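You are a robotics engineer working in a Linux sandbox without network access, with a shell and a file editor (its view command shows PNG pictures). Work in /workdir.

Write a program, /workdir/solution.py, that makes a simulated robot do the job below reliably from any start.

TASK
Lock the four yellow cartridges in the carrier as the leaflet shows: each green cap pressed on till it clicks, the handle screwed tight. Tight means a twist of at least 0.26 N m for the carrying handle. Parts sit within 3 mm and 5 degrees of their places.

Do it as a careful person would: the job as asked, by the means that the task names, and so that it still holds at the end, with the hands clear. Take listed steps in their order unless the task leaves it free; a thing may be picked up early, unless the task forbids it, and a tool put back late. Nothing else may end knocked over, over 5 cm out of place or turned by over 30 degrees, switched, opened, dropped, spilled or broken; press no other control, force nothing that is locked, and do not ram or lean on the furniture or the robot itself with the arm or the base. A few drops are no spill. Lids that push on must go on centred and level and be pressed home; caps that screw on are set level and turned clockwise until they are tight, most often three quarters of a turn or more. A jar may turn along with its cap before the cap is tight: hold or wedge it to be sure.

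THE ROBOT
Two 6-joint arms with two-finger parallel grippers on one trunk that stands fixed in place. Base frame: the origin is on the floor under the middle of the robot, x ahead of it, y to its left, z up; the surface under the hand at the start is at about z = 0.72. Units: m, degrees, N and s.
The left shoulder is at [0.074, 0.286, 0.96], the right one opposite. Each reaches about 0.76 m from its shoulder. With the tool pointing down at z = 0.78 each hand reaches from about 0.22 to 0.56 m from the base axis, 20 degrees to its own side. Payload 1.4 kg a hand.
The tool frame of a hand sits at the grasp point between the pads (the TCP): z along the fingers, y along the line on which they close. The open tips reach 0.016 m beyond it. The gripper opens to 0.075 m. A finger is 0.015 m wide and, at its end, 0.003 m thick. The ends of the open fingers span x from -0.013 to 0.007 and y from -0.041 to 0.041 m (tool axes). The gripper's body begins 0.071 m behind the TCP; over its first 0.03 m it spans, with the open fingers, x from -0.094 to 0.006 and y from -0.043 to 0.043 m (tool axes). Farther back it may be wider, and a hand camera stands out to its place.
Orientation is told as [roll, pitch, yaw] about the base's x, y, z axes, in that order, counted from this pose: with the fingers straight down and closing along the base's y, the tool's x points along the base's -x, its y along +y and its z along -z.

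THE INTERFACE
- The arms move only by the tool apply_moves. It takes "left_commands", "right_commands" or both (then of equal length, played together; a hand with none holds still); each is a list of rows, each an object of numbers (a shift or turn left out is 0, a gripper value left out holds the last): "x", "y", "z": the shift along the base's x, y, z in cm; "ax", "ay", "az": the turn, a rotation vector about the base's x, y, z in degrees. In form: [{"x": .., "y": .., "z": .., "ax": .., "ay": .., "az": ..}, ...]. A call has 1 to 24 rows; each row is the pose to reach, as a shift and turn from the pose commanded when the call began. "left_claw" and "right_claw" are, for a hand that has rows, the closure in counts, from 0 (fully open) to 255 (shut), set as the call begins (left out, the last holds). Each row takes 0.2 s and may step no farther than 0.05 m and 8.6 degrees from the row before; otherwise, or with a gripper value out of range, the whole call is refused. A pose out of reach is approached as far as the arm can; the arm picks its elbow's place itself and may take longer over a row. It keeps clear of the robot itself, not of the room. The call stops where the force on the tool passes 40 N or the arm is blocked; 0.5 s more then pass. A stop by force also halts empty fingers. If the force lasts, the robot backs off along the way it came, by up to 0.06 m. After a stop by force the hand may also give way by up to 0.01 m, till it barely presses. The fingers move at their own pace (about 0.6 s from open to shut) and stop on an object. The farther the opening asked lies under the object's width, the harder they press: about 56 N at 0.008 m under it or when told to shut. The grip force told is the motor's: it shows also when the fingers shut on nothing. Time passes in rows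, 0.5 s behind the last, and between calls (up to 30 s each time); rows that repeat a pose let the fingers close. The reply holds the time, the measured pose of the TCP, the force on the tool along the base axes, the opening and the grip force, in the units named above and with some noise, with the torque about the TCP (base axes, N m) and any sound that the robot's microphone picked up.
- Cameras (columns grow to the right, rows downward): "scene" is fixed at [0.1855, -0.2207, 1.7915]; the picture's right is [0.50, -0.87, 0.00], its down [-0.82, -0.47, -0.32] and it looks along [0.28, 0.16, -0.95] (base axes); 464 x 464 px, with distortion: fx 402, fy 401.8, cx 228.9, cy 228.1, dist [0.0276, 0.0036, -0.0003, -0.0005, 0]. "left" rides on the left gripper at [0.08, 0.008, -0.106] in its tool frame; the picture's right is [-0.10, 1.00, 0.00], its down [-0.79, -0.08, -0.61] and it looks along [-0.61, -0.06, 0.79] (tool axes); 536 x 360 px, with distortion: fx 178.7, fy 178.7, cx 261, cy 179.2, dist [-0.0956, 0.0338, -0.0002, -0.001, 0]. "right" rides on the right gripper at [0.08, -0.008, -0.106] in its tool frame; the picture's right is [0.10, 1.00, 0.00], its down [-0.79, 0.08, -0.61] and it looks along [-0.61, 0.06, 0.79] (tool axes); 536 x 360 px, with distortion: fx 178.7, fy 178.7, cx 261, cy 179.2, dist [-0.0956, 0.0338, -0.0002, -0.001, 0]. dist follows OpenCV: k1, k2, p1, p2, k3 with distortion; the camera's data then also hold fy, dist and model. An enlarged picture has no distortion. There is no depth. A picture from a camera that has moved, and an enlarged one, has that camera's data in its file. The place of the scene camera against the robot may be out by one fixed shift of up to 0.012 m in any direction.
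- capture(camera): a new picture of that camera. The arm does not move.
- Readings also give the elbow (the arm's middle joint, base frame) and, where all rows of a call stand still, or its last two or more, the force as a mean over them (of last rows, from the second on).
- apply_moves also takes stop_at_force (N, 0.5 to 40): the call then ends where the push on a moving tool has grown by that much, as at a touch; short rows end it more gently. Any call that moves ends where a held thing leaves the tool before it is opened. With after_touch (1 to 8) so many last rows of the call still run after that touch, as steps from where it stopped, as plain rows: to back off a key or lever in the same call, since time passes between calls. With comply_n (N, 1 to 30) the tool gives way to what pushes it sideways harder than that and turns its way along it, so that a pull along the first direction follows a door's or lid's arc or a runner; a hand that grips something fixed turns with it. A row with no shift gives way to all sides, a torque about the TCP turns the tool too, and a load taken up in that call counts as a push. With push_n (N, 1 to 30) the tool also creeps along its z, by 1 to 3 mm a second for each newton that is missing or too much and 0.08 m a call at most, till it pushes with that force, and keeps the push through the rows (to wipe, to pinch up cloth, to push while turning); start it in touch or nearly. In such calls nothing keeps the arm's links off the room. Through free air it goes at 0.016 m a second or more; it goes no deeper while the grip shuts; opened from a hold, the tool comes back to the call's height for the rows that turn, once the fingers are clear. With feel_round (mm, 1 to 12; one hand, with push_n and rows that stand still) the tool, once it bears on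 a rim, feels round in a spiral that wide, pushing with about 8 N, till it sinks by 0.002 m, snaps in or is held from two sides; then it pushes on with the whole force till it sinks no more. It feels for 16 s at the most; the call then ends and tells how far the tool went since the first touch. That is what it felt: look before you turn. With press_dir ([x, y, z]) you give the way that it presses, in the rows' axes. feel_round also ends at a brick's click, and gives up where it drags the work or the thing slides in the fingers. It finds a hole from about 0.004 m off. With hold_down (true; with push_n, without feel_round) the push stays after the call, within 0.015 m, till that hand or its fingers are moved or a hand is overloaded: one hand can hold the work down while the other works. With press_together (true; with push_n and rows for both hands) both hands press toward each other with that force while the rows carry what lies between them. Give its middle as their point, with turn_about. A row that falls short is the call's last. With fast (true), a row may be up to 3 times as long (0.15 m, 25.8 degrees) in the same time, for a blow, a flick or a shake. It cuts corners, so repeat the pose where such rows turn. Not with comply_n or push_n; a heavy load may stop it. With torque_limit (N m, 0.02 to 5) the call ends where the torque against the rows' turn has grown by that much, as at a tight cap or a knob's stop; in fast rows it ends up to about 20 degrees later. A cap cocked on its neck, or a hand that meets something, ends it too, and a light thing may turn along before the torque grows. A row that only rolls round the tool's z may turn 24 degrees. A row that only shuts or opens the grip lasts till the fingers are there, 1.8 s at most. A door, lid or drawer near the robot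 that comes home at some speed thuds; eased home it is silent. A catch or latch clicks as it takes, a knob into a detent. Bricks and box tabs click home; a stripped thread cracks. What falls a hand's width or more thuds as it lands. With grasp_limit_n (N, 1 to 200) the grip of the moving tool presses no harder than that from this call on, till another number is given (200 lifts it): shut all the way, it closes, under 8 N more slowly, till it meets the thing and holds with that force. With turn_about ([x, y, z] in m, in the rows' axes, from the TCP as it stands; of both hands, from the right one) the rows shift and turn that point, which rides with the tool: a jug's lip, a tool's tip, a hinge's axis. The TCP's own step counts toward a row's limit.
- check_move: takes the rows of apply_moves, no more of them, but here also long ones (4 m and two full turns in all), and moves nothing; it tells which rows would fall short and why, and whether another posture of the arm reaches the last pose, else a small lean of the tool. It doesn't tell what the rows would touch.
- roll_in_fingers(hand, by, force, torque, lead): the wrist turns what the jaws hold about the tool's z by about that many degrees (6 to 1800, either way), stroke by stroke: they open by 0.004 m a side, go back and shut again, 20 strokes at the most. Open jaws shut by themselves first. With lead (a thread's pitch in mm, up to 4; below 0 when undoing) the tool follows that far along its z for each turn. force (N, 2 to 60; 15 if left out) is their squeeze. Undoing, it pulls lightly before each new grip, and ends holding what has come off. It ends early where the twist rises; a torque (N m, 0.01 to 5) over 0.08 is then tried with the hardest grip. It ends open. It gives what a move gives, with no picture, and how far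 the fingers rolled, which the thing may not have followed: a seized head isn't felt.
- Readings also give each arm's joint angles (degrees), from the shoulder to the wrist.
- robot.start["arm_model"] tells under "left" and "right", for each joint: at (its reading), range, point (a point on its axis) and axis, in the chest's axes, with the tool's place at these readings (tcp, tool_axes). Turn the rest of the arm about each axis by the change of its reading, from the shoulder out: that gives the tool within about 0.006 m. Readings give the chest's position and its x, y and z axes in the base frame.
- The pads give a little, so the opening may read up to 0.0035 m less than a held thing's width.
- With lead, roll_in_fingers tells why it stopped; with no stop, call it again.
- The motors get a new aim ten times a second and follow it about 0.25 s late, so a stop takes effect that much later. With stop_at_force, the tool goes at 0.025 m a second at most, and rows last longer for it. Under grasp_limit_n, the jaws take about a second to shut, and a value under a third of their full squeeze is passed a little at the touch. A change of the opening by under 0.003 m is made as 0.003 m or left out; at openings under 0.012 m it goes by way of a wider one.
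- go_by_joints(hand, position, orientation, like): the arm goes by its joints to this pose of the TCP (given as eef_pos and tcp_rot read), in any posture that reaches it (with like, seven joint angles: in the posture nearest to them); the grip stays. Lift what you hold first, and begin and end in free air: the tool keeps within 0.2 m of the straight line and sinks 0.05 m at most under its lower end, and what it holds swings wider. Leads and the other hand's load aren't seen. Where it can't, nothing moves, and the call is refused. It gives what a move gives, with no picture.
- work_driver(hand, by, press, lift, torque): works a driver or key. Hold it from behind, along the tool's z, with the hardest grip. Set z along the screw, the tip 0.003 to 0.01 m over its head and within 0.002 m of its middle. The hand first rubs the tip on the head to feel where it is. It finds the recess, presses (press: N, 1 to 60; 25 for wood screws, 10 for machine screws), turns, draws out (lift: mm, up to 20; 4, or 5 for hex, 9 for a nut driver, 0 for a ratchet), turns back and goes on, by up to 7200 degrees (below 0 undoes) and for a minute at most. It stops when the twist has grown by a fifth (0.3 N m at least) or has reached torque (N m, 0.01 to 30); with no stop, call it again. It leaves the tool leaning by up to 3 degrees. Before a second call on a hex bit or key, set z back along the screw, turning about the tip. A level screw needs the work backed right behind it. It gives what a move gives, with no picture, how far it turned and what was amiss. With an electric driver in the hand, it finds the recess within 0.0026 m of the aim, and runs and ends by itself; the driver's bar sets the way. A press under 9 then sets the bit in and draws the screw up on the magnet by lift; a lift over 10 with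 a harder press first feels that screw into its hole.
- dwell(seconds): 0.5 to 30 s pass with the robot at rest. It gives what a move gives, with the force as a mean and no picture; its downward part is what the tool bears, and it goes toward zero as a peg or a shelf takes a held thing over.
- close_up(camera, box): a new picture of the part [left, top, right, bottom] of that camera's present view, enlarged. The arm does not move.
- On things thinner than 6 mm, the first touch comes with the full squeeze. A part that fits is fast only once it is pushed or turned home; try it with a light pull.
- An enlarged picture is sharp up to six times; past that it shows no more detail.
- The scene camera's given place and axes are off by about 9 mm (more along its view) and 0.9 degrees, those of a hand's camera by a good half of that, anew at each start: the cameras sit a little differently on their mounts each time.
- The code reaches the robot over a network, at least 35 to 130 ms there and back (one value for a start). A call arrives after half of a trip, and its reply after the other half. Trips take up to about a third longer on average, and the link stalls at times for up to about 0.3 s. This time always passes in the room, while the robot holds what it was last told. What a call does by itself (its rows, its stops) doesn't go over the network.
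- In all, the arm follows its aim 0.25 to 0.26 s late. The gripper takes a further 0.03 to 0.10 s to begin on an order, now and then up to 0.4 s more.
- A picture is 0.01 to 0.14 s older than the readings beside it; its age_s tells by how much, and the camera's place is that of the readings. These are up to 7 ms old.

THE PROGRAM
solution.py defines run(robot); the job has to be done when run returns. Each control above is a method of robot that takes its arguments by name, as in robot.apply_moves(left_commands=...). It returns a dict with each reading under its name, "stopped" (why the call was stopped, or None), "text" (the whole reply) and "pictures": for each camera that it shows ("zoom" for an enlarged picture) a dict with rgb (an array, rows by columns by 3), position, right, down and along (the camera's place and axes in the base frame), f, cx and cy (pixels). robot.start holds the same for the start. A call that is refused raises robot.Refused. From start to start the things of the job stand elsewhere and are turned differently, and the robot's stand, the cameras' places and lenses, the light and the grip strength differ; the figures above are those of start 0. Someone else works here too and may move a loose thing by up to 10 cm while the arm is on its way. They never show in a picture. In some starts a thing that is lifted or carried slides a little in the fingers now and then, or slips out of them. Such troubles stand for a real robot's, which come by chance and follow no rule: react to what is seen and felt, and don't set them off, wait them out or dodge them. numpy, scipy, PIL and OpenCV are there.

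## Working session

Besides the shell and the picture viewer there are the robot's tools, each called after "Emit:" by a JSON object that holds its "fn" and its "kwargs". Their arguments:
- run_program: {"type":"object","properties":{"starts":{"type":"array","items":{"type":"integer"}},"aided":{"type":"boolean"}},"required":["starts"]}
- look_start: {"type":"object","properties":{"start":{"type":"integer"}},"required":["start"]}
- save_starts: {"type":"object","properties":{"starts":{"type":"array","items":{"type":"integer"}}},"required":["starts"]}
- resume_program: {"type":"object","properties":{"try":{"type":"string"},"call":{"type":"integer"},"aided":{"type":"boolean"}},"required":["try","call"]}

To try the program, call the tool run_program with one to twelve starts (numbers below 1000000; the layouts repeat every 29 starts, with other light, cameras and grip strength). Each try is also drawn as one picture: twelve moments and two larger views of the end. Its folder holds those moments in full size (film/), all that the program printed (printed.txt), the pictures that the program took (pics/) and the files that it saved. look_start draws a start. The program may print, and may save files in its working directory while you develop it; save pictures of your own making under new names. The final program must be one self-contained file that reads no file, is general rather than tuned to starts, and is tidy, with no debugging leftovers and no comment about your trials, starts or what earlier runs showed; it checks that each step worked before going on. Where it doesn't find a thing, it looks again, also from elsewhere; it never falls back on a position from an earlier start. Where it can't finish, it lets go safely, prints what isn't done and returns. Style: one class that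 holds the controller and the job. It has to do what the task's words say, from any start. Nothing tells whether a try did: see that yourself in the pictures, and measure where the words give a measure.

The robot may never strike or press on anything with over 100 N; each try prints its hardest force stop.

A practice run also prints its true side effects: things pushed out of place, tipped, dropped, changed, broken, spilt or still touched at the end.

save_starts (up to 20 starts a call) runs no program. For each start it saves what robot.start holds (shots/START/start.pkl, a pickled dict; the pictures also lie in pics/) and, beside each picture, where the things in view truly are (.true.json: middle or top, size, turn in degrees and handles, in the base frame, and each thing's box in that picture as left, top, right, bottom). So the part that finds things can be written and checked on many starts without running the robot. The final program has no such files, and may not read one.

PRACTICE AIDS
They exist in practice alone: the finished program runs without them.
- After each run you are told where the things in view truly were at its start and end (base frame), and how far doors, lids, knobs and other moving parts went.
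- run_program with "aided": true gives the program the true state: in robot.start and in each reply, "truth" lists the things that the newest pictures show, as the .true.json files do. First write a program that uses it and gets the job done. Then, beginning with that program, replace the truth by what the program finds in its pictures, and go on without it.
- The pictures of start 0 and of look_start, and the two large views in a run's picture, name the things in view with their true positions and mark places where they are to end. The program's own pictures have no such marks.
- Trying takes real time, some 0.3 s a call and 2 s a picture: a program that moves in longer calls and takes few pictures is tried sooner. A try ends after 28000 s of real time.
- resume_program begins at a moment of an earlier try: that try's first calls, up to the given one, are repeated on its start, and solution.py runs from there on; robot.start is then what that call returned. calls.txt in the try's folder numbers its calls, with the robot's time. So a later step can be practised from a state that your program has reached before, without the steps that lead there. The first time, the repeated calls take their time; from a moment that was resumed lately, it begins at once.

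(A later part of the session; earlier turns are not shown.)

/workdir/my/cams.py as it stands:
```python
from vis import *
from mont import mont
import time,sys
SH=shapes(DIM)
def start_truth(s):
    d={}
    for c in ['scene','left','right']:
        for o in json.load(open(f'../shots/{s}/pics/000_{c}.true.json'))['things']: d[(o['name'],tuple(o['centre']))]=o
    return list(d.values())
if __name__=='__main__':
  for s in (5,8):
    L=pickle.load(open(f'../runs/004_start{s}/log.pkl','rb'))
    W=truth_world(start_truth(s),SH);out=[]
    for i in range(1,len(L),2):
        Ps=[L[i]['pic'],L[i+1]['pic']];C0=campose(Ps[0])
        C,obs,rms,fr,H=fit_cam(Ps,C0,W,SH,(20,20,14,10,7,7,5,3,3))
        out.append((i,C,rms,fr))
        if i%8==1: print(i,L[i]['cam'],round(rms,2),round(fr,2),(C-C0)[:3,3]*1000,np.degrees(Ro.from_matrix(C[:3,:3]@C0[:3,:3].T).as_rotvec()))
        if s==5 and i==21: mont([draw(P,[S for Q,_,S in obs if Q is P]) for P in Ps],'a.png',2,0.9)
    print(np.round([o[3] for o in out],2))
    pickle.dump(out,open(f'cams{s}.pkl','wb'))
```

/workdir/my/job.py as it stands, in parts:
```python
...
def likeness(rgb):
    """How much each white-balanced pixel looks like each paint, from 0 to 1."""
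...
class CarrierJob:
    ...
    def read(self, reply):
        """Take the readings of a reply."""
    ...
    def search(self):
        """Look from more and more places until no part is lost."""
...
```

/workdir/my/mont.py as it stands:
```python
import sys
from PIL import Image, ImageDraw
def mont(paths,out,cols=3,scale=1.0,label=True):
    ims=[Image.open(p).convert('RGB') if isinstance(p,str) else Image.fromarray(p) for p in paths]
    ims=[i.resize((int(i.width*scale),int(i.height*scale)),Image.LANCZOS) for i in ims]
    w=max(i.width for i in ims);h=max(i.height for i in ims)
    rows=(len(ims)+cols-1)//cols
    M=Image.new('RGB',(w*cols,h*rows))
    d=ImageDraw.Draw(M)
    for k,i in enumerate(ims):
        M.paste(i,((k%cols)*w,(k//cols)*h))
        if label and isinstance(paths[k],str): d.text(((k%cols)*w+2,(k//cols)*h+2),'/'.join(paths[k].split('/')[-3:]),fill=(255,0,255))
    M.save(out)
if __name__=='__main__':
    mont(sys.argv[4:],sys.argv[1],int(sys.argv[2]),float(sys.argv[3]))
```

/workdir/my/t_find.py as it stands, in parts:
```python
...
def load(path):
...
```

```bash
cd /workdir/my; cat > lg.py <<'E'
"""lg.py RUN a b name : calls a..b with true pose of nearest thing of that name to the moving hand"""
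import pickle,sys,numpy as np
np.set_printoptions(precision=1,suppress=True,linewidth=220)
L=pickle.load(open(f'/workdir/runs/{sys.argv[1]}/log.pkl','rb'));a,b=int(sys.argv[2]),int(sys.argv[3]);nm=sys.argv[4]
off=int(sys.argv[5]) if len(sys.argv)>5 else 0
h='right';base=None
for i,(n,k,o) in enumerate(L,1+off):
    for s in('left','right'):
        if s+'_commands' in k: h=s
    T=o.get('truth') or []
    for t in T:
        if t['name']=='carrier base': base=t
    if not a<=i<=b: continue
    p=np.array(o.get(h+'_eef_pos',[0,0,0]));c=[t for t in T if nm in t['name']]
    t=min(c,key=lambda t:np.linalg.norm(p-t['centre'])) if c else None
    rows=k.get(h+'_commands');last=np.array([rows[-1].get(x,0) for x in('x','y','z','ax','ay','az')]) if rows else ''
    print(i,n[:6],h[0],len(rows) if rows else '',last,k.get(h+'_claw',''),'eef',p*1000,'rot',o.get(h+'_tcp_rot'),'w',o.get(h+'_width'),'F',o.get(h+'_ft_force'),'' if t is None else f"T{(np.array(t['centre'])-base['centre'])*1000+[0,0,108]} {t['tilt']} {t['yaw']}",(o.get('stopped') or '')[:50],o.get('heard') or '')
E
python3 lg.py 032_start8 253 271 cap; echo; python3 lg.py 032_start0 476 492 cap
```

```text
253 close_ l    eef [0 0 0] rot None w None F None T[-176. -283.    9.] 0 -92.0  
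254 apply_ l 3 [ 0.2 -0.2 -1.  -0.2  0.6  0.1]  eef [312.5  58.4 969.3] rot [-3.6, -16.2, -36.7] w 0.0207 F [-0.2, 0.1, 2.2] T[-39.  40. 218.] 1 73.0  
255 apply_ l 1 [-0.   0.  -0.4  0.3  0.4  0. ]  eef [311.6  58.4 965.4] rot [-3.9, -15.7, -36.7] w 0.0207 F [2.6, -1.8, 3.6] T[-40.  40. 214.] 1 73.0  
256 apply_ l 3 [ 0.   0.  -0.7  0.3 -0.   0.1]  eef [312.3  58.7 958.2] rot [-3.8, -15.2, -36.6] w 0.0207 F [0.1, -0.2, 2.2] T[-40.  41. 207.] 1 73.0  
257 apply_ l 3 [-0.  -0.  -0.7  0.  -0.  -0. ]  eef [312.5  58.7 951.5] rot [-3.7, -15.3, -36.5] w 0.0207 F [5.1, -4.3, 3.4] T[-40.  40. 200.] 1 73.0  
258 apply_ l 2 [-0.  -0.  -0.5  0.  -0.  -0. ]  eef [311.7  58.  949.7] rot [-3.8, -15.6, -36.5] w 0.0208 F [1.4, -2.4, 4.2] T[-40.  40. 199.] 1 73.0  
259 apply_ l 2 [-0.3  0.3 -0.3  1.2  1.  -0. ]  eef [312.4  58.6 949.8] rot [-3.8, -15.4, -36.5] w 0.0208 F [4.9, -5.7, 6.6] T[-40.  40. 199.] 1 73.0  
260 apply_ l 2 [-0.4  0.4 -0.9  1.6  1.4 -0. ]  eef [312.   58.4 949. ] rot [-3.6, -15.1, -36.6] w 0.0208 F [-2.0, 1.7, 4.9] T[-40.  40. 198.] 1 73.0  
261 apply_ l 2 [-0.5  0.5 -0.9  1.8  1.6 -0. ]  eef [312.7  58.8 948.3] rot [-3.5, -15.3, -36.6] w 0.0208 F [-2.0, -0.2, 9.4] T[-39.  40. 198.] 0 73.0  
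262 apply_ l 2 [-0.5  0.5 -0.9  1.8  1.6 -0. ]  eef [312.9  59.6 947.6] rot [-3.2, -15.3, -36.7] w 0.0208 F [-1.2, 0.4, 12.4] T[-39.  40. 198.] 0 73.0  
263 apply_ l 2 [-0.5  0.5 -0.8  1.7  1.5 -0. ]  eef [314.1  59.5 946.9] rot [-3.0, -15.4, -36.8] w 0.0208 F [2.5, -2.6, 18.0] T[-38.  40. 198.] 0 73.0  
264 apply_ l 2 [-0.5  0.6 -0.8  1.7  1.5 -0.1]  eef [313.9  59.1 946.1] rot [-2.9, -15.2, -36.9] w 0.0208 F [-0.2, -0.5, 20.2] T[-37.  40. 198.] 0 73.0  
265 apply_ l 2 [-0.5  0.6 -0.7  1.7  1.5 -0.1]  eef [312.6  61.1 943.4] rot [-2.8, -14.6, -36.8] w 0.0207 F [0.6, -0.9, 23.3] T[-37.  40. 198.] 0 73.0  
266 apply_ l 2 [-0.5  0.6 -0.7  1.7  1.5 -0.1]  eef [311.1  59.9 940.2] rot [-2.7, -14.2, -37.1] w 0.0207 F [2.9, -3.8, 28.9] T[-37.  40. 198.] 0 73.0  
267 apply_ l 3 [-0.5  0.6 -0.7  1.7  1.5 -0.1]  eef [312.1  62.  939.4] rot [-2.6, -14.0, -36.9] w 0.0208 F [0.1, -0.5, 31.8] T[-37.  40. 198.] 0 73.0  
268 apply_ l 18 [  4.2  -4.2   9.3 -13.  -12.4   0.3]  eef [311.8  62.5 970.9] rot [-2.9, -13.7, -36.7] w 0.0208 F [-5.7, 4.0, -3.5] T[-41.  45. 220.] 2 73.0  
269 apply_ l 3 [-0.   0.   2.1 -0.1  0.4  0.1]  eef [311.7  63.2 992.6] rot [-3.1, -13.5, -36.6] w 0.0208 F [-2.2, 1.9, -2.8] T[-41.  45. 242.] 2 73.0  
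270 captur l    eef [0 0 0] rot None w None F None T[-176. -283.    9.] 0 -92.0  
271 close_ l    eef [0 0 0] rot None w None F None T[-176. -283.    9.] 0 -92.0  

476 apply_ r 1 [-0.1 -0.  -0.2 -0.3  0.2  0. ]  eef [494.9   4.4 956.7] rot [-2.4, -37.5, 36.2] w 0.0213 F [0.6, 0.2, 0.8] T[ 39.  41. 215.] 1 16.0  
477 apply_ r 1 [-0.1 -0.1 -0.1 -0.2  0.1 -0.1]  eef [494.1   4.1 954.4] rot [-2.8, -37.2, 36.4] w 0.0213 F [-1.7, -0.6, -0.7] T[ 39.  40. 213.] 1 16.0  
478 apply_ r 3 [-0.  -0.  -0.7  0.2  0.  -0.1]  eef [493.4   2.1 946. ] rot [-2.7, -36.9, 36.2] w 0.0213 F [0.0, -0.3, 0.0] T[ 37.  39. 204.] 1 16.0  
479 apply_ r 3 [-0.   0.  -0.8 -0.  -0.   0. ]  eef [493.    2.9 940.8] rot [-2.7, -37.1, 36.3] w 0.0213 F [0.1, 0.9, 1.3] T[ 38.  39. 199.] 1 16.0  
480 apply_ r 2 [-0.   0.  -0.2 -0.   0.   0. ]  eef [493.2   2.8 939.5] rot [-2.7, -37.2, 36.3] w 0.0213 F [0.9, 0.3, 1.0] T[ 38.  39. 198.] 1 16.0  
481 apply_ r 4 [-0.8 -0.6 -1.3 -1.9  2.9  0. ]  eef [493.5   1.9 939.5] rot [-2.6, -37.1, 36.0] w 0.0213 F [4.2, 2.8, 3.9] T[ 38.  39. 198.] 1 16.0  
482 apply_ r 4 [-1.2 -0.8 -2.1 -2.6  3.9  0. ]  eef [492.6   0.6 938.4] rot [-2.8, -36.5, 36.1] w 0.0213 F [-0.4, -1.2, 5.9] T[ 37.  38. 198.] 1 16.0  
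483 apply_ r 4 [-1.5 -1.  -2.2 -3.   4.4  0. ]  eef [492.    0.8 937.8] rot [-2.8, -36.4, 36.2] w 0.0213 F [0.0, -0.6, 10.3] T[ 38.  38. 198.] 1 16.0  
484 apply_ r 4 [-1.6 -1.1 -1.9 -3.   4.3  0. ]  eef [490.8   0.1 936.4] rot [-2.8, -36.0, 36.2] w 0.0213 F [-0.6, 0.3, 15.3] T[ 38.  38. 198.] 1 16.0  
485 apply_ r 4 [-1.6 -1.1 -1.8 -2.9  4.3 -0. ]  eef [497.9   5.1 944.3] rot [-3.0, -38.5, 36.4] w 0.0213 F [1.1, 0.7, 0.5] T[ 43.  41. 203.] 1 15.0 stopped in row 4 (right hand): the arm was blocked 
486 apply_ r 4 [-0.1 -0.1  1.9 -0.3  0.3 -0.1]  eef [488.5  -1.6 951.2] rot [-2.9, -35.2, 36.4] w 0.0213 F [-3.3, -3.0, -2.4] T[ 33.  35. 209.] 2 15.0  
487 apply_ r 4 [-0.9 -0.7  0.1 -1.9  2.7  0.1]  eef [477.8  -9.2 952.2] rot [-3.0, -31.7, 36.5] w 0.0213 F [-2.4, -1.6, -1.3] T[ 22.  27. 209.] 5 15.0  
488 apply_ r 2 [-1.1 -0.8 -1.3 -2.2  2.8  0. ]  eef [470.7 -13.  946.1] rot [-3.0, -29.8, 36.5] w 0.0213 F [9.0, 5.7, 3.4] T[ 15.  22. 202.] 7 15.0  
489 apply_ r 1 [0. 0. 0. 0. 0. 0.] 129 eef [467.3 -16.5 942.6] rot [-3.0, -28.4, 36.5] w 0.0372 F [0.7, 0.0, 0.2] T[ 14.  22. 194.] 0 16.0  
490 apply_ r 5 [-3.1 -2.1  4.  -1.2  1.6  0. ]  eef [436.9 -37.5 976.2] rot [-3.2, -25.3, 36.6] w 0.0372 F [-0.1, -0.7, -2.5] T[-40. -40. 198.] 0 52.0  
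491 captur r    eef [0 0 0] rot None w None F None T[-40.  40. 198.] 0 -137.0  
492 close_ r    eef [0 0 0] rot None w None F None T[-40.  40. 198.] 0 -137.0  
```

```bash
cd /workdir/my; cat > t_cap.py <<'E'
import pickle,sys,numpy as np,re
np.set_printoptions(precision=1,suppress=True,linewidth=220)
for run in sys.argv[1:]:
    L=pickle.load(open(f'/workdir/runs/{run}/log.pkl','rb'));txt=open(f'/workdir/runs/{run}/log.txt').read()
    i0=int(re.search(r'#(\d+) t\d+ SEATED yoke',txt).group(1))
    calls=[int(x) for x in re.findall(r'#(\d+) t\d+ (?:press|sunk)',txt) if int(x)>i0]
    last=0
    for i in calls:
        n,k,o=L[i-1];h='left' if 'left_commands' in k else 'right';T=o['truth'];p=np.array(o[h+'_eef_pos'])
        caps=[t for t in T if 'cap' in t['name']];cans=[t for t in T if 'gas' in t['name']]
        if not caps or not cans: continue
        c=min(caps,key=lambda t:np.linalg.norm(p-t['centre']));g=min(cans,key=lambda t:np.linalg.norm(np.array(c['centre'])-t['centre']))
        if i>last+1: print()
        last=i
        print(run,i,h[0],(np.array(c['centre'])-g['centre'])*1000,c['tilt'],'can',np.array(g['centre'])*1000,g['tilt'],'F',o[h+'_ft_force'],o.get('heard') or '',(o.get('stopped') or '')[:30])
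print(c,g)
E
python3 t_cap.py 032_start8 032_start0 031_start8
```

```text
032_start8 226 r [ 0.  0. 95.] 1 can [315. -20. 839.] 0 F [-1.5, -0.3, 1.7]  
032_start8 227 r [ 0.  0. 95.] 1 can [315. -20. 839.] 0 F [-1.9, -1.7, 5.5]  
032_start8 228 r [ 0.  0. 95.] 1 can [315. -20. 839.] 0 F [3.0, 2.9, 11.5]  
032_start8 229 r [ 0.  0. 94.] 1 can [315. -20. 839.] 0 F [0.0, 1.0, 14.0] snap 

032_start8 259 l [ 1. -1. 95.] 1 can [314.  61. 839.] 1 F [4.9, -5.7, 6.6]  
032_start8 260 l [ 1. -1. 94.] 1 can [314.  61. 839.] 1 F [-2.0, 1.7, 4.9]  
032_start8 261 l [ 2. -1. 94.] 0 can [314.  61. 839.] 1 F [-2.0, -0.2, 9.4]  
032_start8 262 l [ 2. -1. 94.] 0 can [314.  61. 839.] 1 F [-1.2, 0.4, 12.4]  
032_start8 263 l [ 2. -1. 94.] 0 can [315.  61. 839.] 0 F [2.5, -2.6, 18.0]  
032_start8 264 l [ 3. -1. 94.] 0 can [315.  61. 839.] 0 F [-0.2, -0.5, 20.2]  
032_start8 265 l [ 3. -1. 95.] 0 can [315.  61. 838.] 0 F [0.6, -0.9, 23.3]  
032_start8 266 l [ 3. -1. 95.] 0 can [315.  61. 838.] 0 F [2.9, -3.8, 28.9]  
032_start8 267 l [ 3. -1. 95.] 0 can [315.  61. 838.] 0 F [0.1, -0.5, 31.8]  

032_start8 279 l [ 32. 245. -94.] 1 can [396.  60. 838.] 0 F [-3.1, -0.1, 3.4]  

032_start8 305 l [ 0.  0. 95.] 0 can [315.  60. 839.] 0 F [4.4, -5.2, 6.0]  
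032_start8 306 l [ 0.  0. 95.] 0 can [315.  60. 839.] 0 F [4.6, -2.5, 9.0]  
032_start8 307 l [ 0.  0. 95.] 0 can [315.  60. 839.] 0 F [3.6, -4.7, 13.6]  
032_start8 308 l [ 0. -1. 96.] 0 can [315.  61. 838.] 0 F [-1.0, -0.1, 15.6]  
032_start8 309 l [ 0.  0. 95.] 0 can [315.  61. 838.] 0 F [-2.0, 2.5, 17.7] snap 

032_start8 339 r [ 0.  0. 96.] 2 can [395.  60. 838.] 0 F [-2.0, -2.9, 0.8]  
032_start8 340 r [-1.  0. 96.] 2 can [395.  60. 838.] 0 F [-4.4, -2.9, 5.8]  
032_start8 341 r [-1. -1. 96.] 2 can [395.  60. 838.] 0 F [3.1, 2.6, 10.2]  
032_start8 342 r [-1. -1. 96.] 2 can [395.  60. 838.] 0 F [0.6, 0.0, 14.7]  
032_start8 343 r [ 0.  0. 95.] 1 can [394.  60. 838.] 0 F [1.5, 2.0, 17.7] snap 

032_start8 372 r [ 0.  1. 96.] 2 can [394. -19. 839.] 0 F [0.5, 0.8, 2.3]  
032_start8 373 r [ 0.  1. 95.] 2 can [395. -19. 839.] 0 F [1.6, 0.7, 7.7]  
032_start8 374 r [ 0.  0. 96.] 2 can [395. -19. 838.] 0 F [6.8, 1.0, 11.8]  
032_start8 375 r [ 0.  0. 96.] 2 can [395. -19. 838.] 0 F [-4.3, -0.8, 13.7]  
032_start8 376 r [ 0.  0. 95.] 2 can [395. -19. 838.] 0 F [-1.5, -0.4, 17.3] snap 

032_start0 378 r [ 1.  0. 95.] 2 can [415. -70. 839.] 0 F [1.3, 0.4, 3.2]  
032_start0 379 r [ 1.  0. 95.] 2 can [415. -70. 839.] 0 F [-4.1, -3.2, 5.2]  
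032_start0 380 r [ 1.  0. 95.] 2 can [415. -70. 839.] 0 F [-4.6, -2.8, 8.4]  
032_start0 381 r [ 1.  1. 95.] 2 can [415. -70. 839.] 0 F [-5.8, -5.3, 12.1]  
032_start0 382 r [-1.  0. 95.] 1 can [415. -70. 838.] 0 F [-0.9, -0.2, 17.5] snap 

032_start0 412 r [-1.  0. 96.] 0 can [415.  10. 838.] 0 F [-7.8, -6.4, -1.3]  
032_start0 413 r [-1.  0. 96.] 1 can [415.  10. 838.] 0 F [-5.5, -3.4, 3.1]  
032_start0 414 r [-1.  0. 96.] 1 can [415.  10. 838.] 0 F [-6.9, -5.3, 5.8]  
032_start0 415 r [-1.  1. 96.] 0 can [415.  10. 838.] 0 F [1.7, 1.4, 13.8]  
032_start0 416 r [-1.  1. 96.] 0 can [415.  10. 838.] 0 F [-6.3, -5.7, 14.2]  
032_start0 417 r [ 0.  0. 95.] 0 can [415.  10. 838.] 0 F [1.9, 0.6, 21.8] snap 

032_start0 450 r [ 1.  1. 96.] 1 can [495. -70. 839.] 1 F [-2.8, -2.6, 0.2]  
032_start0 451 r [ 1.  1. 95.] 1 can [495. -70. 839.] 1 F [7.9, 3.4, 7.8]  
032_start0 452 r [ 0.  1. 95.] 1 can [495. -70. 839.] 0 F [5.2, 2.2, 11.3]  
032_start0 453 r [ 0.  0. 96.] 1 can [495. -70. 838.] 0 F [2.4, 2.1, 14.9]  
032_start0 454 r [ 0. -1. 95.] 1 can [495. -70. 838.] 0 F [-5.6, -2.5, 14.5] snap 

032_start0 481 r [-3. -1. 94.] 1 can [496.  10. 839.] 0 F [4.2, 2.8, 3.9]  
032_start0 482 r [-3. -1. 95.] 1 can [495.   9. 838.] 0 F [-0.4, -1.2, 5.9]  
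032_start0 483 r [-2. -1. 95.] 1 can [495.   9. 838.] 0 F [0.0, -0.6, 10.3]  
032_start0 484 r [-2. -1. 95.] 1 can [495.   9. 838.] 0 F [-0.6, 0.3, 15.3]  
032_start0 485 r [  3.   1. 100.] 1 can [495.  10. 838.] 0 F [1.1, 0.7, 0.5]  stopped in row 4 (right hand):

032_start0 519 r [-26. -18.  91.] 0 can [496.  10. 838.] 0 F [-4.8, 1.8, 1.2]  

031_start8 247 r [ 0.  0. 95.] 2 can [315. -20. 839.] 0 F [2.1, 1.5, 3.6]  
031_start8 248 r [ 0.  0. 95.] 2 can [315. -20. 839.] 0 F [0.2, 1.0, 8.5]  
031_start8 249 r [ 0.  0. 95.] 2 can [315. -20. 839.] 0 F [0.1, 1.1, 11.2]  
031_start8 250 r [ 0.  0. 94.] 2 can [315. -20. 839.] 0 F [2.5, 1.8, 14.8] snap 

031_start8 279 l [ 1. -4. 98.] 6 can [315.  61. 839.] 0 F [0.4, -0.6, 1.8]  

031_start8 287 l [ 3. -2. 98.] 5 can [315.  60. 839.] 0 F [-1.5, 1.7, 0.8]  

031_start8 295 l [ 1. -1. 95.] 5 can [315.  60. 839.] 0 F [-1.1, 1.3, 0.1]  
031_start8 296 l [ 1. -1. 95.] 5 can [315.  60. 839.] 0 F [3.8, -3.3, 7.3]  
031_start8 297 l [ 1. -1. 95.] 5 can [315.  60. 839.] 0 F [-1.7, 1.3, 9.3]  
031_start8 298 l [ 1. -1. 95.] 5 can [315.  60. 839.] 0 F [2.7, -1.3, 15.8]  
031_start8 299 l [ 1. -2. 94.] 5 can [315.  61. 839.] 0 F [-0.4, -0.9, 18.9]  
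031_start8 300 l [ 2. -2. 94.] 4 can [315.  61. 839.] 0 F [-0.8, -0.3, 21.0]  
031_start8 301 l [ 1. -3. 95.] 2 can [316.  61. 838.] 0 F [-0.7, -0.3, 21.8]  
031_start8 302 l [ 2. -3. 95.] 0 can [316.  61. 838.] 0 F [-0.7, -1.3, 25.5]  
031_start8 303 l [ 2. -2. 95.] 0 can [316.  60. 838.] 0 F [0.3, -1.1, 30.6]  
031_start8 304 l [ 2. -1. 95.] 0 can [316.  60. 838.] 0 F [0.4, 0.3, 32.6]  
031_start8 305 l [ 2. -2. 94.] 0 can [316.  60. 839.] 0 F [-0.4, 1.4, 5.0] snap stopped in row 3 (left hand): 

031_start8 339 r [ 2.  2. 96.] 2 can [395.  60. 838.] 0 F [2.7, 5.3, 3.7]  
031_start8 340 r [ 2.  2. 96.] 2 can [395.  60. 838.] 0 F [-0.9, 0.0, 6.6]  
031_start8 341 r [ 2.  1. 96.] 2 can [395.  60. 838.] 0 F [2.6, 4.1, 10.6]  
031_start8 342 r [ 2.  1. 96.] 2 can [395.  60. 838.] 0 F [-2.4, -3.0, 13.2]  
031_start8 343 r [ 0.  0. 95.] 2 can [395.  60. 838.] 0 F [0.6, 1.2, 17.7] snap 
{'name': 'green stem cap', 'centre': [0.395, 0.06, 0.933], 'size': [0.025, 0.025, 0.018], 'yaw': -176.0, 'tilt': 2, 'foot_top_z': [0.923, 0.943]} {'name': 'yellow gas cartridge', 'centre': [0.395, 0.06, 0.838], 'size': [0.066, 0.066, 0.191], 'yaw': 73.0, 'tilt': 0, 'foot_top_z': [0.743, 0.934]}
```

```bash
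cd /workdir/my; cat mo.py; ls ../runs/032_start0/pics | grep png | head -40 | tr '\n' ' '; ls ../runs/032_start0/*.jpg | sed 's/.*\///' | tr '\n' ' ' | cut -c1-900; sed -n 26,33p ../runs/032_start0/calls.txt | cut -c1-150
```

```text
"""mo.py RUN cols scale n n n -> a.png"""
import cv2,numpy as np,glob,sys,os
if os.path.exists('/workdir/my/a.png'): os.remove('/workdir/my/a.png')
d=glob.glob(f'/workdir/runs/{sys.argv[1]}*')[0];c=int(sys.argv[2]);k=float(sys.argv[3]);names=[int(n) for n in sys.argv[4:]]
have=[int(f[-8:-4]) for f in glob.glob(d+'/o[0-9]*.jpg')];names=[min(have,key=lambda h:abs(h-n)) for n in names]
ims=[cv2.resize(cv2.imread(f'{d}/o{n:04d}.jpg'),(int(536*k),int(360*k)),interpolation=cv2.INTER_CUBIC) for n in names]
for im,n in zip(ims,names): cv2.putText(im,str(n),(5,20),0,0.7,(0,255,255),2)
while len(ims)%c: ims.append(0*ims[0])
cv2.imwrite('/workdir/my/a.png',np.vstack([np.hstack(ims[i:i+c]) for i in range(0,len(ims),c)]))
000_left.png 000_right.png 000_scene.png 001_left.png 003_right.png 008_left.png 010_left.png 013_left.png 015_left.png 018_left.png 022_right.png 024_right.png 027_right.png 029_right.png 032_right.png 036_left.png 038_left.png 041_left.png 042_zoom.png 044_left.png 045_zoom.png 052_left.png 053_zoom.png 056_left.png 057_zoom.png 074_left.png 075_zoom.png 080_right.png 081_zoom.png 086_right.png 087_zoom.png 093_right.png 094_zoom.png 097_right.png 098_zoom.png 125_right.png 126_zoom.png 130_left.png 131_zoom.png 135_left.png o0033.jpg o0034.jpg o0036.jpg o0037.jpg o0043.jpg o0044.jpg o0046.jpg o0047.jpg o0061.jpg o0062.jpg o0065.jpg o0066.jpg o0071.jpg o0072.jpg o0077.jpg o0078.jpg o0080.jpg o0081.jpg o0104.jpg o0105.jpg o0108.jpg o0109.jpg o0113.jpg o0114.jpg o0119.jpg o0120.jpg o0122.jpg o0123.jpg o0143.jpg o0144.jpg o0146.jpg o0147.jpg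 o0151.jpg o0152.jpg o0156.jpg o0157.jpg o0160.jpg o0161.jpg o0191.jpg o0192.jpg o0222.jpg o0223.jpg o0254.jpg o0255.jpg o0257.jpg o0258.jpg o0262.jpg o0263.jpg o0270.jpg o0271.jpg o0277.jpg o0279.jpg o0280.jpg o0282.jpg o0283.jpg o0287.jpg o0290.jpg o0307.jpg o0308.jpg o0312.jpg o0313.jpg o0317.jpg o0318.jpg o0322.jpg o0323.jpg o0325.jpg o0326.jpg o0351.jpg o0352.jpg o0354.jpg o0355.jpg o0358.jpg o0359.jpg o0367.jpg o0368.jpg o0370.jpg o0371.jpg o0386.jpg o0387.jpg o0390.jpg o0391.jpg o0394.jpg o0395.jpg o0400.jpg o0401.jpg o0403.jpg o0404.jpg o0421.jpg o0422.jpg o0425.jpg 
26 43.0 s capture
27 54.8 s apply_moves
28 57.4 s apply_moves
29 57.5 s capture
30 59.7 s apply_moves
31 59.7 s capture
32 64.0 s apply_moves
33 64.1 s capture
```

```bash
cd /workdir/runs/032_start0/pics; python3 -c "
import cv2,numpy as np,glob
fs=sorted(glob.glob('*.png'));print([f for f in fs if 170<int(f[:3])<205])
"; cd ..; python3 -c "
import cv2,numpy as np
ims=[cv2.imread(f) for f in ['pics/036_left.png','pics/038_left.png','o0146.jpg','o0147.jpg','o0151.jpg','o0156.jpg','o0157.jpg','o0160.jpg']]
s=cv2.imread('pics/000_scene.png')[40:160,120:300];ims.append(cv2.resize(s,(536,360),interpolation=cv2.INTER_CUBIC))
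cv2.imwrite('/workdir/my/a.png',np.vstack([np.hstack(ims[i:i+3]) for i in (0,3,6)]))"
```

```text
['172_left.png', '173_zoom.png', '178_left.png', '179_zoom.png', '183_left.png', '184_zoom.png', '188_left.png', '189_zoom.png']Traceback (most recent call last):
  File "<string>", line 5, in <module>
    cv2.imwrite('/workdir/my/a.png',np.vstack([np.hstack(ims[i:i+3]) for i in (0,3,6)]))
                                               ~~~~~~~~~^^^^^^^^^^^^
    return _nx.concatenate(arrs, 1, dtype=dtype, casting=casting)
           ~~~~~~~~~~~~~~~^^^^^^^^^^^^^^^^^^^^^^^^^^^^^^^^^^^^^^^
ValueError: all the input array dimensions except for the concatenation axis must match exactly, but along dimension 0, the array at index 0 has size 357 and the array at index 1 has size 360
```

View /workdir/my/a.png

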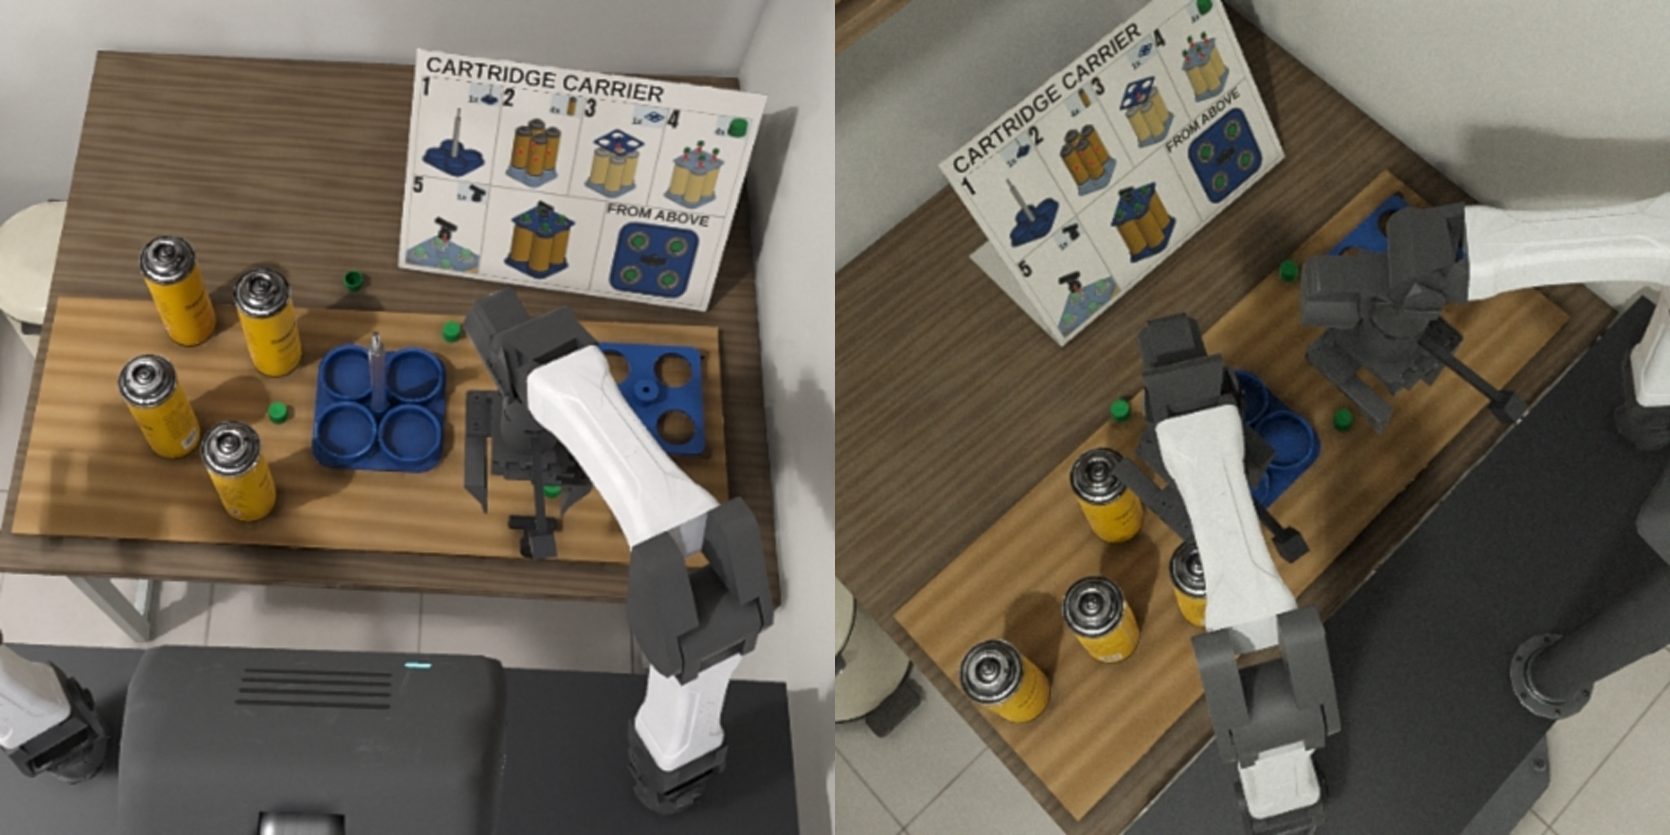

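```bash
cd /workdir/runs/032_start0; python3 -c "
import cv2,numpy as np
ims=[cv2.resize(cv2.imread(f),(536,360)) for f in ['pics/036_left.png','pics/038_left.png','o0146.jpg','o0147.jpg','o0151.jpg','o0156.jpg','o0157.jpg','o0160.jpg']]
s=cv2.imread('pics/000_scene.png')[40:160,120:300];ims.append(cv2.resize(s,(536,360),interpolation=cv2.INTER_CUBIC))
cv2.imwrite('/workdir/my/a.png',np.vstack([np.hstack(ims[i:i+3]) for i in (0,3,6)]))"
```

```text
(no output)
```

View /workdir/my/a.png

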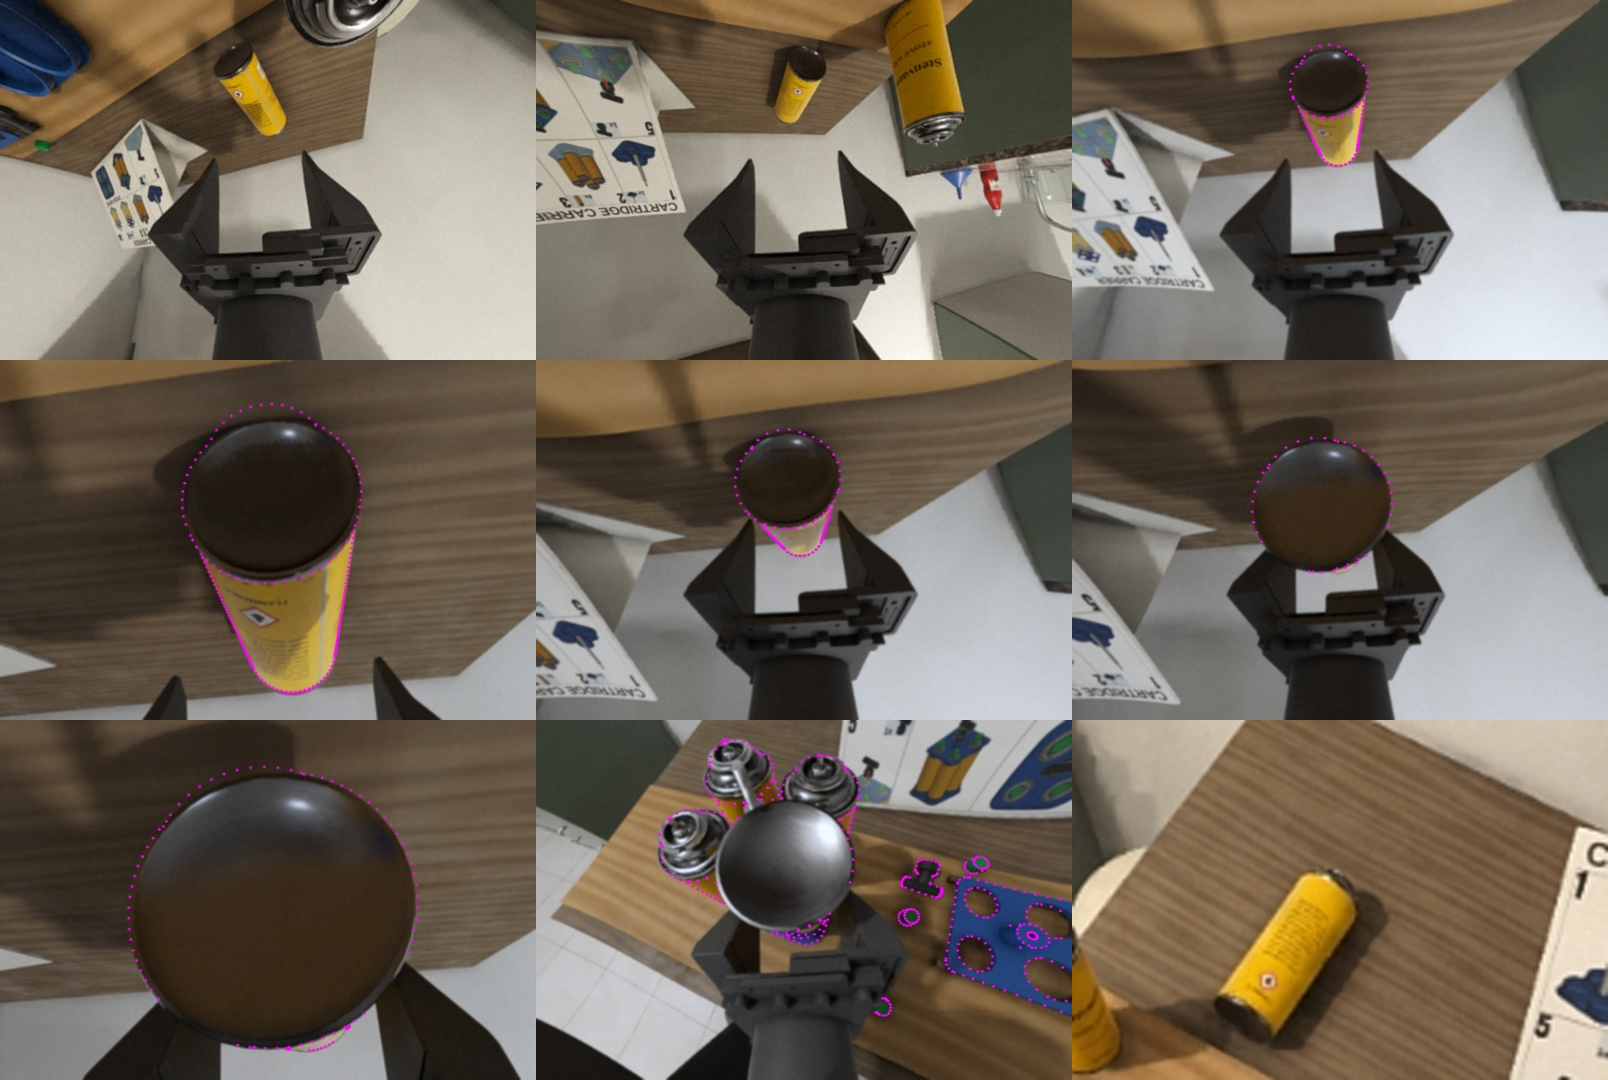

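```bash
cd /workdir/runs/; ls 032_start8/*.jpg | tail -6; python3 -c "
import cv2,numpy as np
ims=[cv2.resize(cv2.imread(f),(536,360)) for f in ['032_start8/o0385.jpg','032_start8/o0386.jpg','032_start8/o0387.jpg','032_start0/o0496.jpg','032_start0/o0501.jpg','032_start0/o0507.jpg','032_start0/o0511.jpg','032_start0/o0524.jpg','032_start0/o0528.jpg']]
cv2.imwrite('/workdir/my/a.png',np.vstack([np.hstack(ims[i:i+3]) for i in (0,3,6)]))"
```

```text
032_start8/o0380.jpg
032_start8/o0381.jpg
032_start8/o0385.jpg
032_start8/o0386.jpg
032_start8/o0387.jpg
032_start8/o0388.jpg
```

View /workdir/my/a.png

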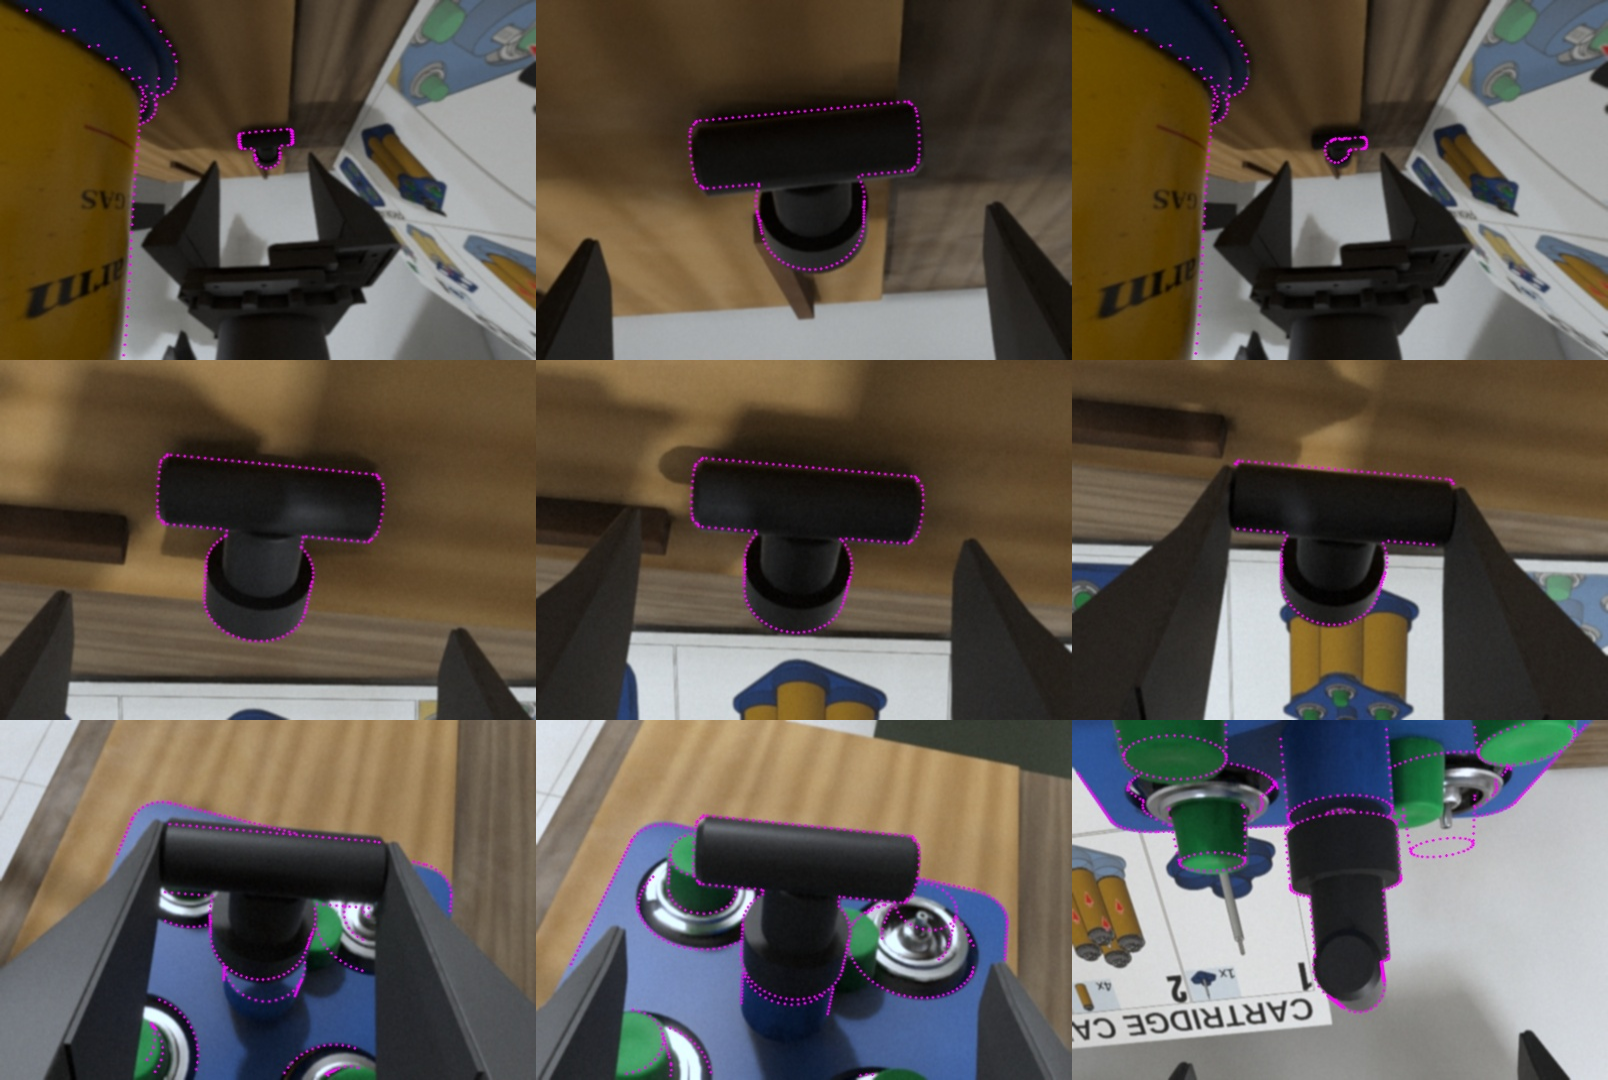

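```bash
cd /workdir/my; python3 -c "
import cv2,numpy as np,job
np.set_printoptions(precision=2,suppress=True,linewidth=200)
im=cv2.imread('a.png')[...,::-1].astype(float)
for n,(x,y) in dict(bar386=(800,145),bar386b=(720,150),collar386=(810,255),woodshadow=(800,85),wood=(700,250),table=(940,130),table2=(890,230),rail=(795,290),bar496=(230,490),hl496=(330,510),col496=(260,620),sh496=(200,430),tab496=(150,620),bar501=(760,500),sh501=(780,440),bar511=(270,860),top511=(270,835),col528=(1340,860),wall=(1450,950),col507=(1335,610),fing=(1180,640)).items():
    c=im[y-2:y+3,x-2:x+3].mean((0,1));t=c.sum()+12;print(n,c.round(),'warm %.2f leafy %.2f'%((c[0]-c[2])/t,(c[1]-(c[0]+c[2])/2)/t),job.likeness(c)[4].round(2))
"; cat t_h.py | head -40
```

```text
bar386 [15. 14. 12.] warm 0.06 leafy 0.01 0.97
bar386b [14. 13.  9.] warm 0.11 leafy 0.03 0.0
collar386 [38. 38. 38.] warm 0.00 leafy 0.00 1.0
woodshadow [48. 35. 19.] warm 0.26 leafy 0.01 0.0
wood [148. 122.  82.] warm 0.18 leafy 0.02 0.0
table [43. 36. 28.] warm 0.13 leafy 0.00 0.0
table2 [63. 57. 47.] warm 0.09 leafy 0.01 0.5
rail [80. 62. 47.] warm 0.16 leafy -0.01 0.0
bar496 [25. 24. 22.] warm 0.04 leafy 0.01 1.0
hl496 [41. 43. 42.] warm -0.01 leafy 0.01 1.0
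col496 [40. 40. 42.] warm -0.02 leafy -0.00 1.0
sh496 [64. 48. 29.] warm 0.23 leafy 0.01 0.0
tab496 [103.  90.  73.] warm 0.11 leafy 0.01 0.1
bar501 [21. 21. 19.] warm 0.03 leafy 0.01 1.0
sh501 [41. 31. 18.] warm 0.23 leafy 0.01 0.0
bar511 [31. 31. 33.] warm -0.02 leafy -0.01 1.0
top511 [79. 62. 85.] warm -0.03 leafy -0.08 0.22
col528 [27. 28. 31.] warm -0.04 leafy -0.01 1.0
wall [190. 193. 194.] warm -0.01 leafy 0.00 0.0
col507 [29. 28. 26.] warm 0.03 leafy 0.01 1.0
fing [49. 45. 42.] warm 0.05 leafy -0.00 1.0
from dev import *
from t_plan import desc
J=offline('/workdir/runs/016_start7/yoke.pkl')
J.furniture=J.furniture[:4]+[block(8,87,0,12,at=J.carrier.pose@shift(0.03+s*0.069,-0.335)) for s in (1,-1)]+[drum(110,0,70,shift(0.342,0.084,0.735))]
J.body=[block(300,440,0,860,at=shift(-0.135)),drum(50,860,1800,shift(-0.1)),*(drum(50,-100,20,a.shoulder) for a in J.arms)]
print([a.joints/DEG for a in J.arms])
t=J.of_kind(HANDLE)[0];seat=shift(z=0.214)
goal=Record(pose=J.carrier.pose@seat,seat=seat,hover=0.015,period=1)
print(desc(J.plan(t,[goal])))
for a in J.arms: a.joints=PARKED.copy()
print(desc(J.plan(t,[goal])))
for c in J.of_kind(CAP):
    J.things.remove(c);print(J.middle(c)*1000,desc(J.plan(t,[goal])));J.things.append(c)
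J.things=[x for x in J.things if x.kind is not CAP];print(desc(J.plan(t,[goal])))
A=J.efforts(t,Record(pose=J.pose(t),hover=0.03,period=18));B=J.efforts(t,goal)
def show(A):
    for arm in (0,1):
        for y in (0,18):
            print(arm,y,[(round(HANDLE.widths[g]*1000),round(180-lean(HANDLE.grasps[g])/DEG),round(A[arm,y,g],1)) for g in range(A.shape[2]) if np.isfinite(A[arm,y,g])])
show(A);show(B.min(1,keepdims=True).repeat(36,1))
print(J.pose(t).round(3).tolist())
```

```bash
cd /workdir/my; cat t_find.py | head -60; ls ../runs | tr '\n' ' '; du -sh ../runs; df -h /workdir | tail -1; cat sub.py; cat build.py
```

```text
from job import *
import pickle,sys,time,glob
from cams import start_truth
from mont import mont
np.set_printoptions(precision=1,suppress=True,linewidth=170)
NAMES={'carrier base':CARRIER,'yellow gas cartridge':CARTRIDGE,'yoke plate':YOKE,'green stem cap':CAP,'carrying handle':HANDLE}
CEN={'carrier':108,'cartridge':95.5,'yoke plate':13,'cap':9,'handle':24.5}
V='-v' in sys.argv
class D(CarrierJob):
    def note(s,*w):
        if not V: return
        if w[0]=='rivals': print('   guess',w[1].kind.name,w[2][0][:3,3]*1000,[(round(lean(p)/DEG),round(np.arctan2(p[1,2],p[0,2])/DEG),round(float(m.match),2),round(m.fill)) for p,m in zip(w[2],w[3])]) if len(w[2])>1 or w[3][0].match<0.6 else 0
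        else: print('  ',*w)
def overlay(J,v,scale=2):
    im=cv2.resize(np.clip(v.image,0,255).astype(np.uint8),None,fx=scale,fy=scale,interpolation=cv2.INTER_CUBIC)
    for s in J.sightings(v,J.things):
        for u in s.edges.pixels: cv2.circle(im,tuple(np.round((u*scale+(scale-1)/2)*16).astype(int)),20,(255,0,255),-1,cv2.LINE_AA,4)
    return im
def load(path):
    views,start=pickle.load(open(path,'rb'));J=D(Record(start=start))
    for v in views: v.load=(6,UP,0);v.arm=J.arms[v.arm=='right'];v.image=v.image.astype(np.float32);v.like=likeness(v.image)
    for v in views:
        if not isinstance(v.hand,list):
            v.hand=[wrap(b) for _,b in arm_lumps(v.arm.side,0.075)[-4:]];o=J.other(v.arm);L=J.true_links(o,PARKED);v.beside=[wrap(b,L[l]) for l,b in arm_lumps(o.side,0.075)]
    for a in J.arms:
        J.balance_white([v for v in views if v.arm is a][0])
    for v in views: v.image=(v.image/v.arm.white).astype(np.float32);v.like=likeness(v.image)
    return J,views
def compare(J,truth):
    out=[];off=0
    b=[o for o in truth if o['name']=='carrier base'][0];off=apply(J.pose(J.carrier),np.array([0,0,.108]))[0]-b['centre']
    for o in truth:
        k=NAMES.get(o['name'])
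        if k is None or k is CARRIER: continue
        c=[(apply(J.pose(t),np.array([0,0,CEN[k.name]/1000]))[0]-off-o['centre'],J.pose(t)) for t in J.things if t.kind is k]
        if not c: out.append(k.name+' MISSING');continue
        e,M=min(c,key=lambda e:norm(e[0]));x=f'{k.name[:3]} {norm(e)*1000:.1f}'
        if o['tilt'] or lean(M)>0.1: x+=f"(t{lean(M)/DEG-o['tilt']:.0f},h{(np.degrees(np.arctan2(M[1,2],M[0,2]))-(o['yaw'] if k is not CARTRIDGE else abs(o['yaw']))+270)%360-180:.0f})"
        out.append(x)
    return f'off {off*1000} '+' '.join(out)
if __name__=='__main__':
  for s in [a for a in sys.argv[1:] if a[0]!='-']:
    J,views=load(sorted(glob.glob(f'../runs/*_start{s}/views.pkl'))[-1]);t0=time.time()
    J.carrier=J.find_carrier(views);J.board=J.carrier.pose@shift(*BOARD_MIDDLE);t1=time.time()
    for k in [CARTRIDGE]*4+[YOKE]+[CAP]*4+[HANDLE]: J.find(J.new_thing(k),views)
    J.refit(views);t2=time.time();print(s,compare(J,start_truth(int(s))),f'{t1-t0:.1f}s {t2-t1:.1f}s')
    if '-p' in sys.argv: mont([overlay(J,v) for v in [views[i] for i in (0,1,4,6)]],'a.png',2,0.65)
002_start0 003_start0 004_start5 004_start8 005_start7 005_start8 005_start9 006_start11 007_start0 008_start0 008_start3 008_start4 009_start1 009_start10 009_start12 009_start13 009_start14 009_start15 009_start19 009_start6 010_start7 011_start7 012_start7 013_start7 014_start7 015_start7 016_start7 017_start7 018_start7 019_start7 020_start7 021_start7 022_start7 023_start7 024_start7 025_start7 025_start8 026_start7 027_start8 028_start8 029_start8 030_start8 031_start0 031_start8 032_start0 032_start8 2.3G	../runs
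/dev/vda        252G  3.7G   78G   5% /
def sub(p,a,b):
    p='/workdir/my/src/'+p if p[0].isdigit() else p
    s=open(p).read();assert s.count(a)==1,(p,a,s.count(a));open(p,'w').write(s.replace(a,b))
def cut(p,a,b,new):
    p='/workdir/my/src/'+p if p[0].isdigit() else p
    s=open(p).read();assert s.count(a)==1,(p,a,s.count(a));i=s.index(a);j=s.index(b,i+1) if b else len(s);open(p,'w').write(s[:i]+new+s[j:])
import glob,sys
parts=sorted(glob.glob('/workdir/my/src/[0-9]*.py'))
src=''.join(open(p).read() for p in parts)
open('/workdir/my/job.py','w').write(src)
if 'final' in sys.argv: open('/workdir/solution.py','w').write(src)
print(len(src.splitlines()),'lines')
```

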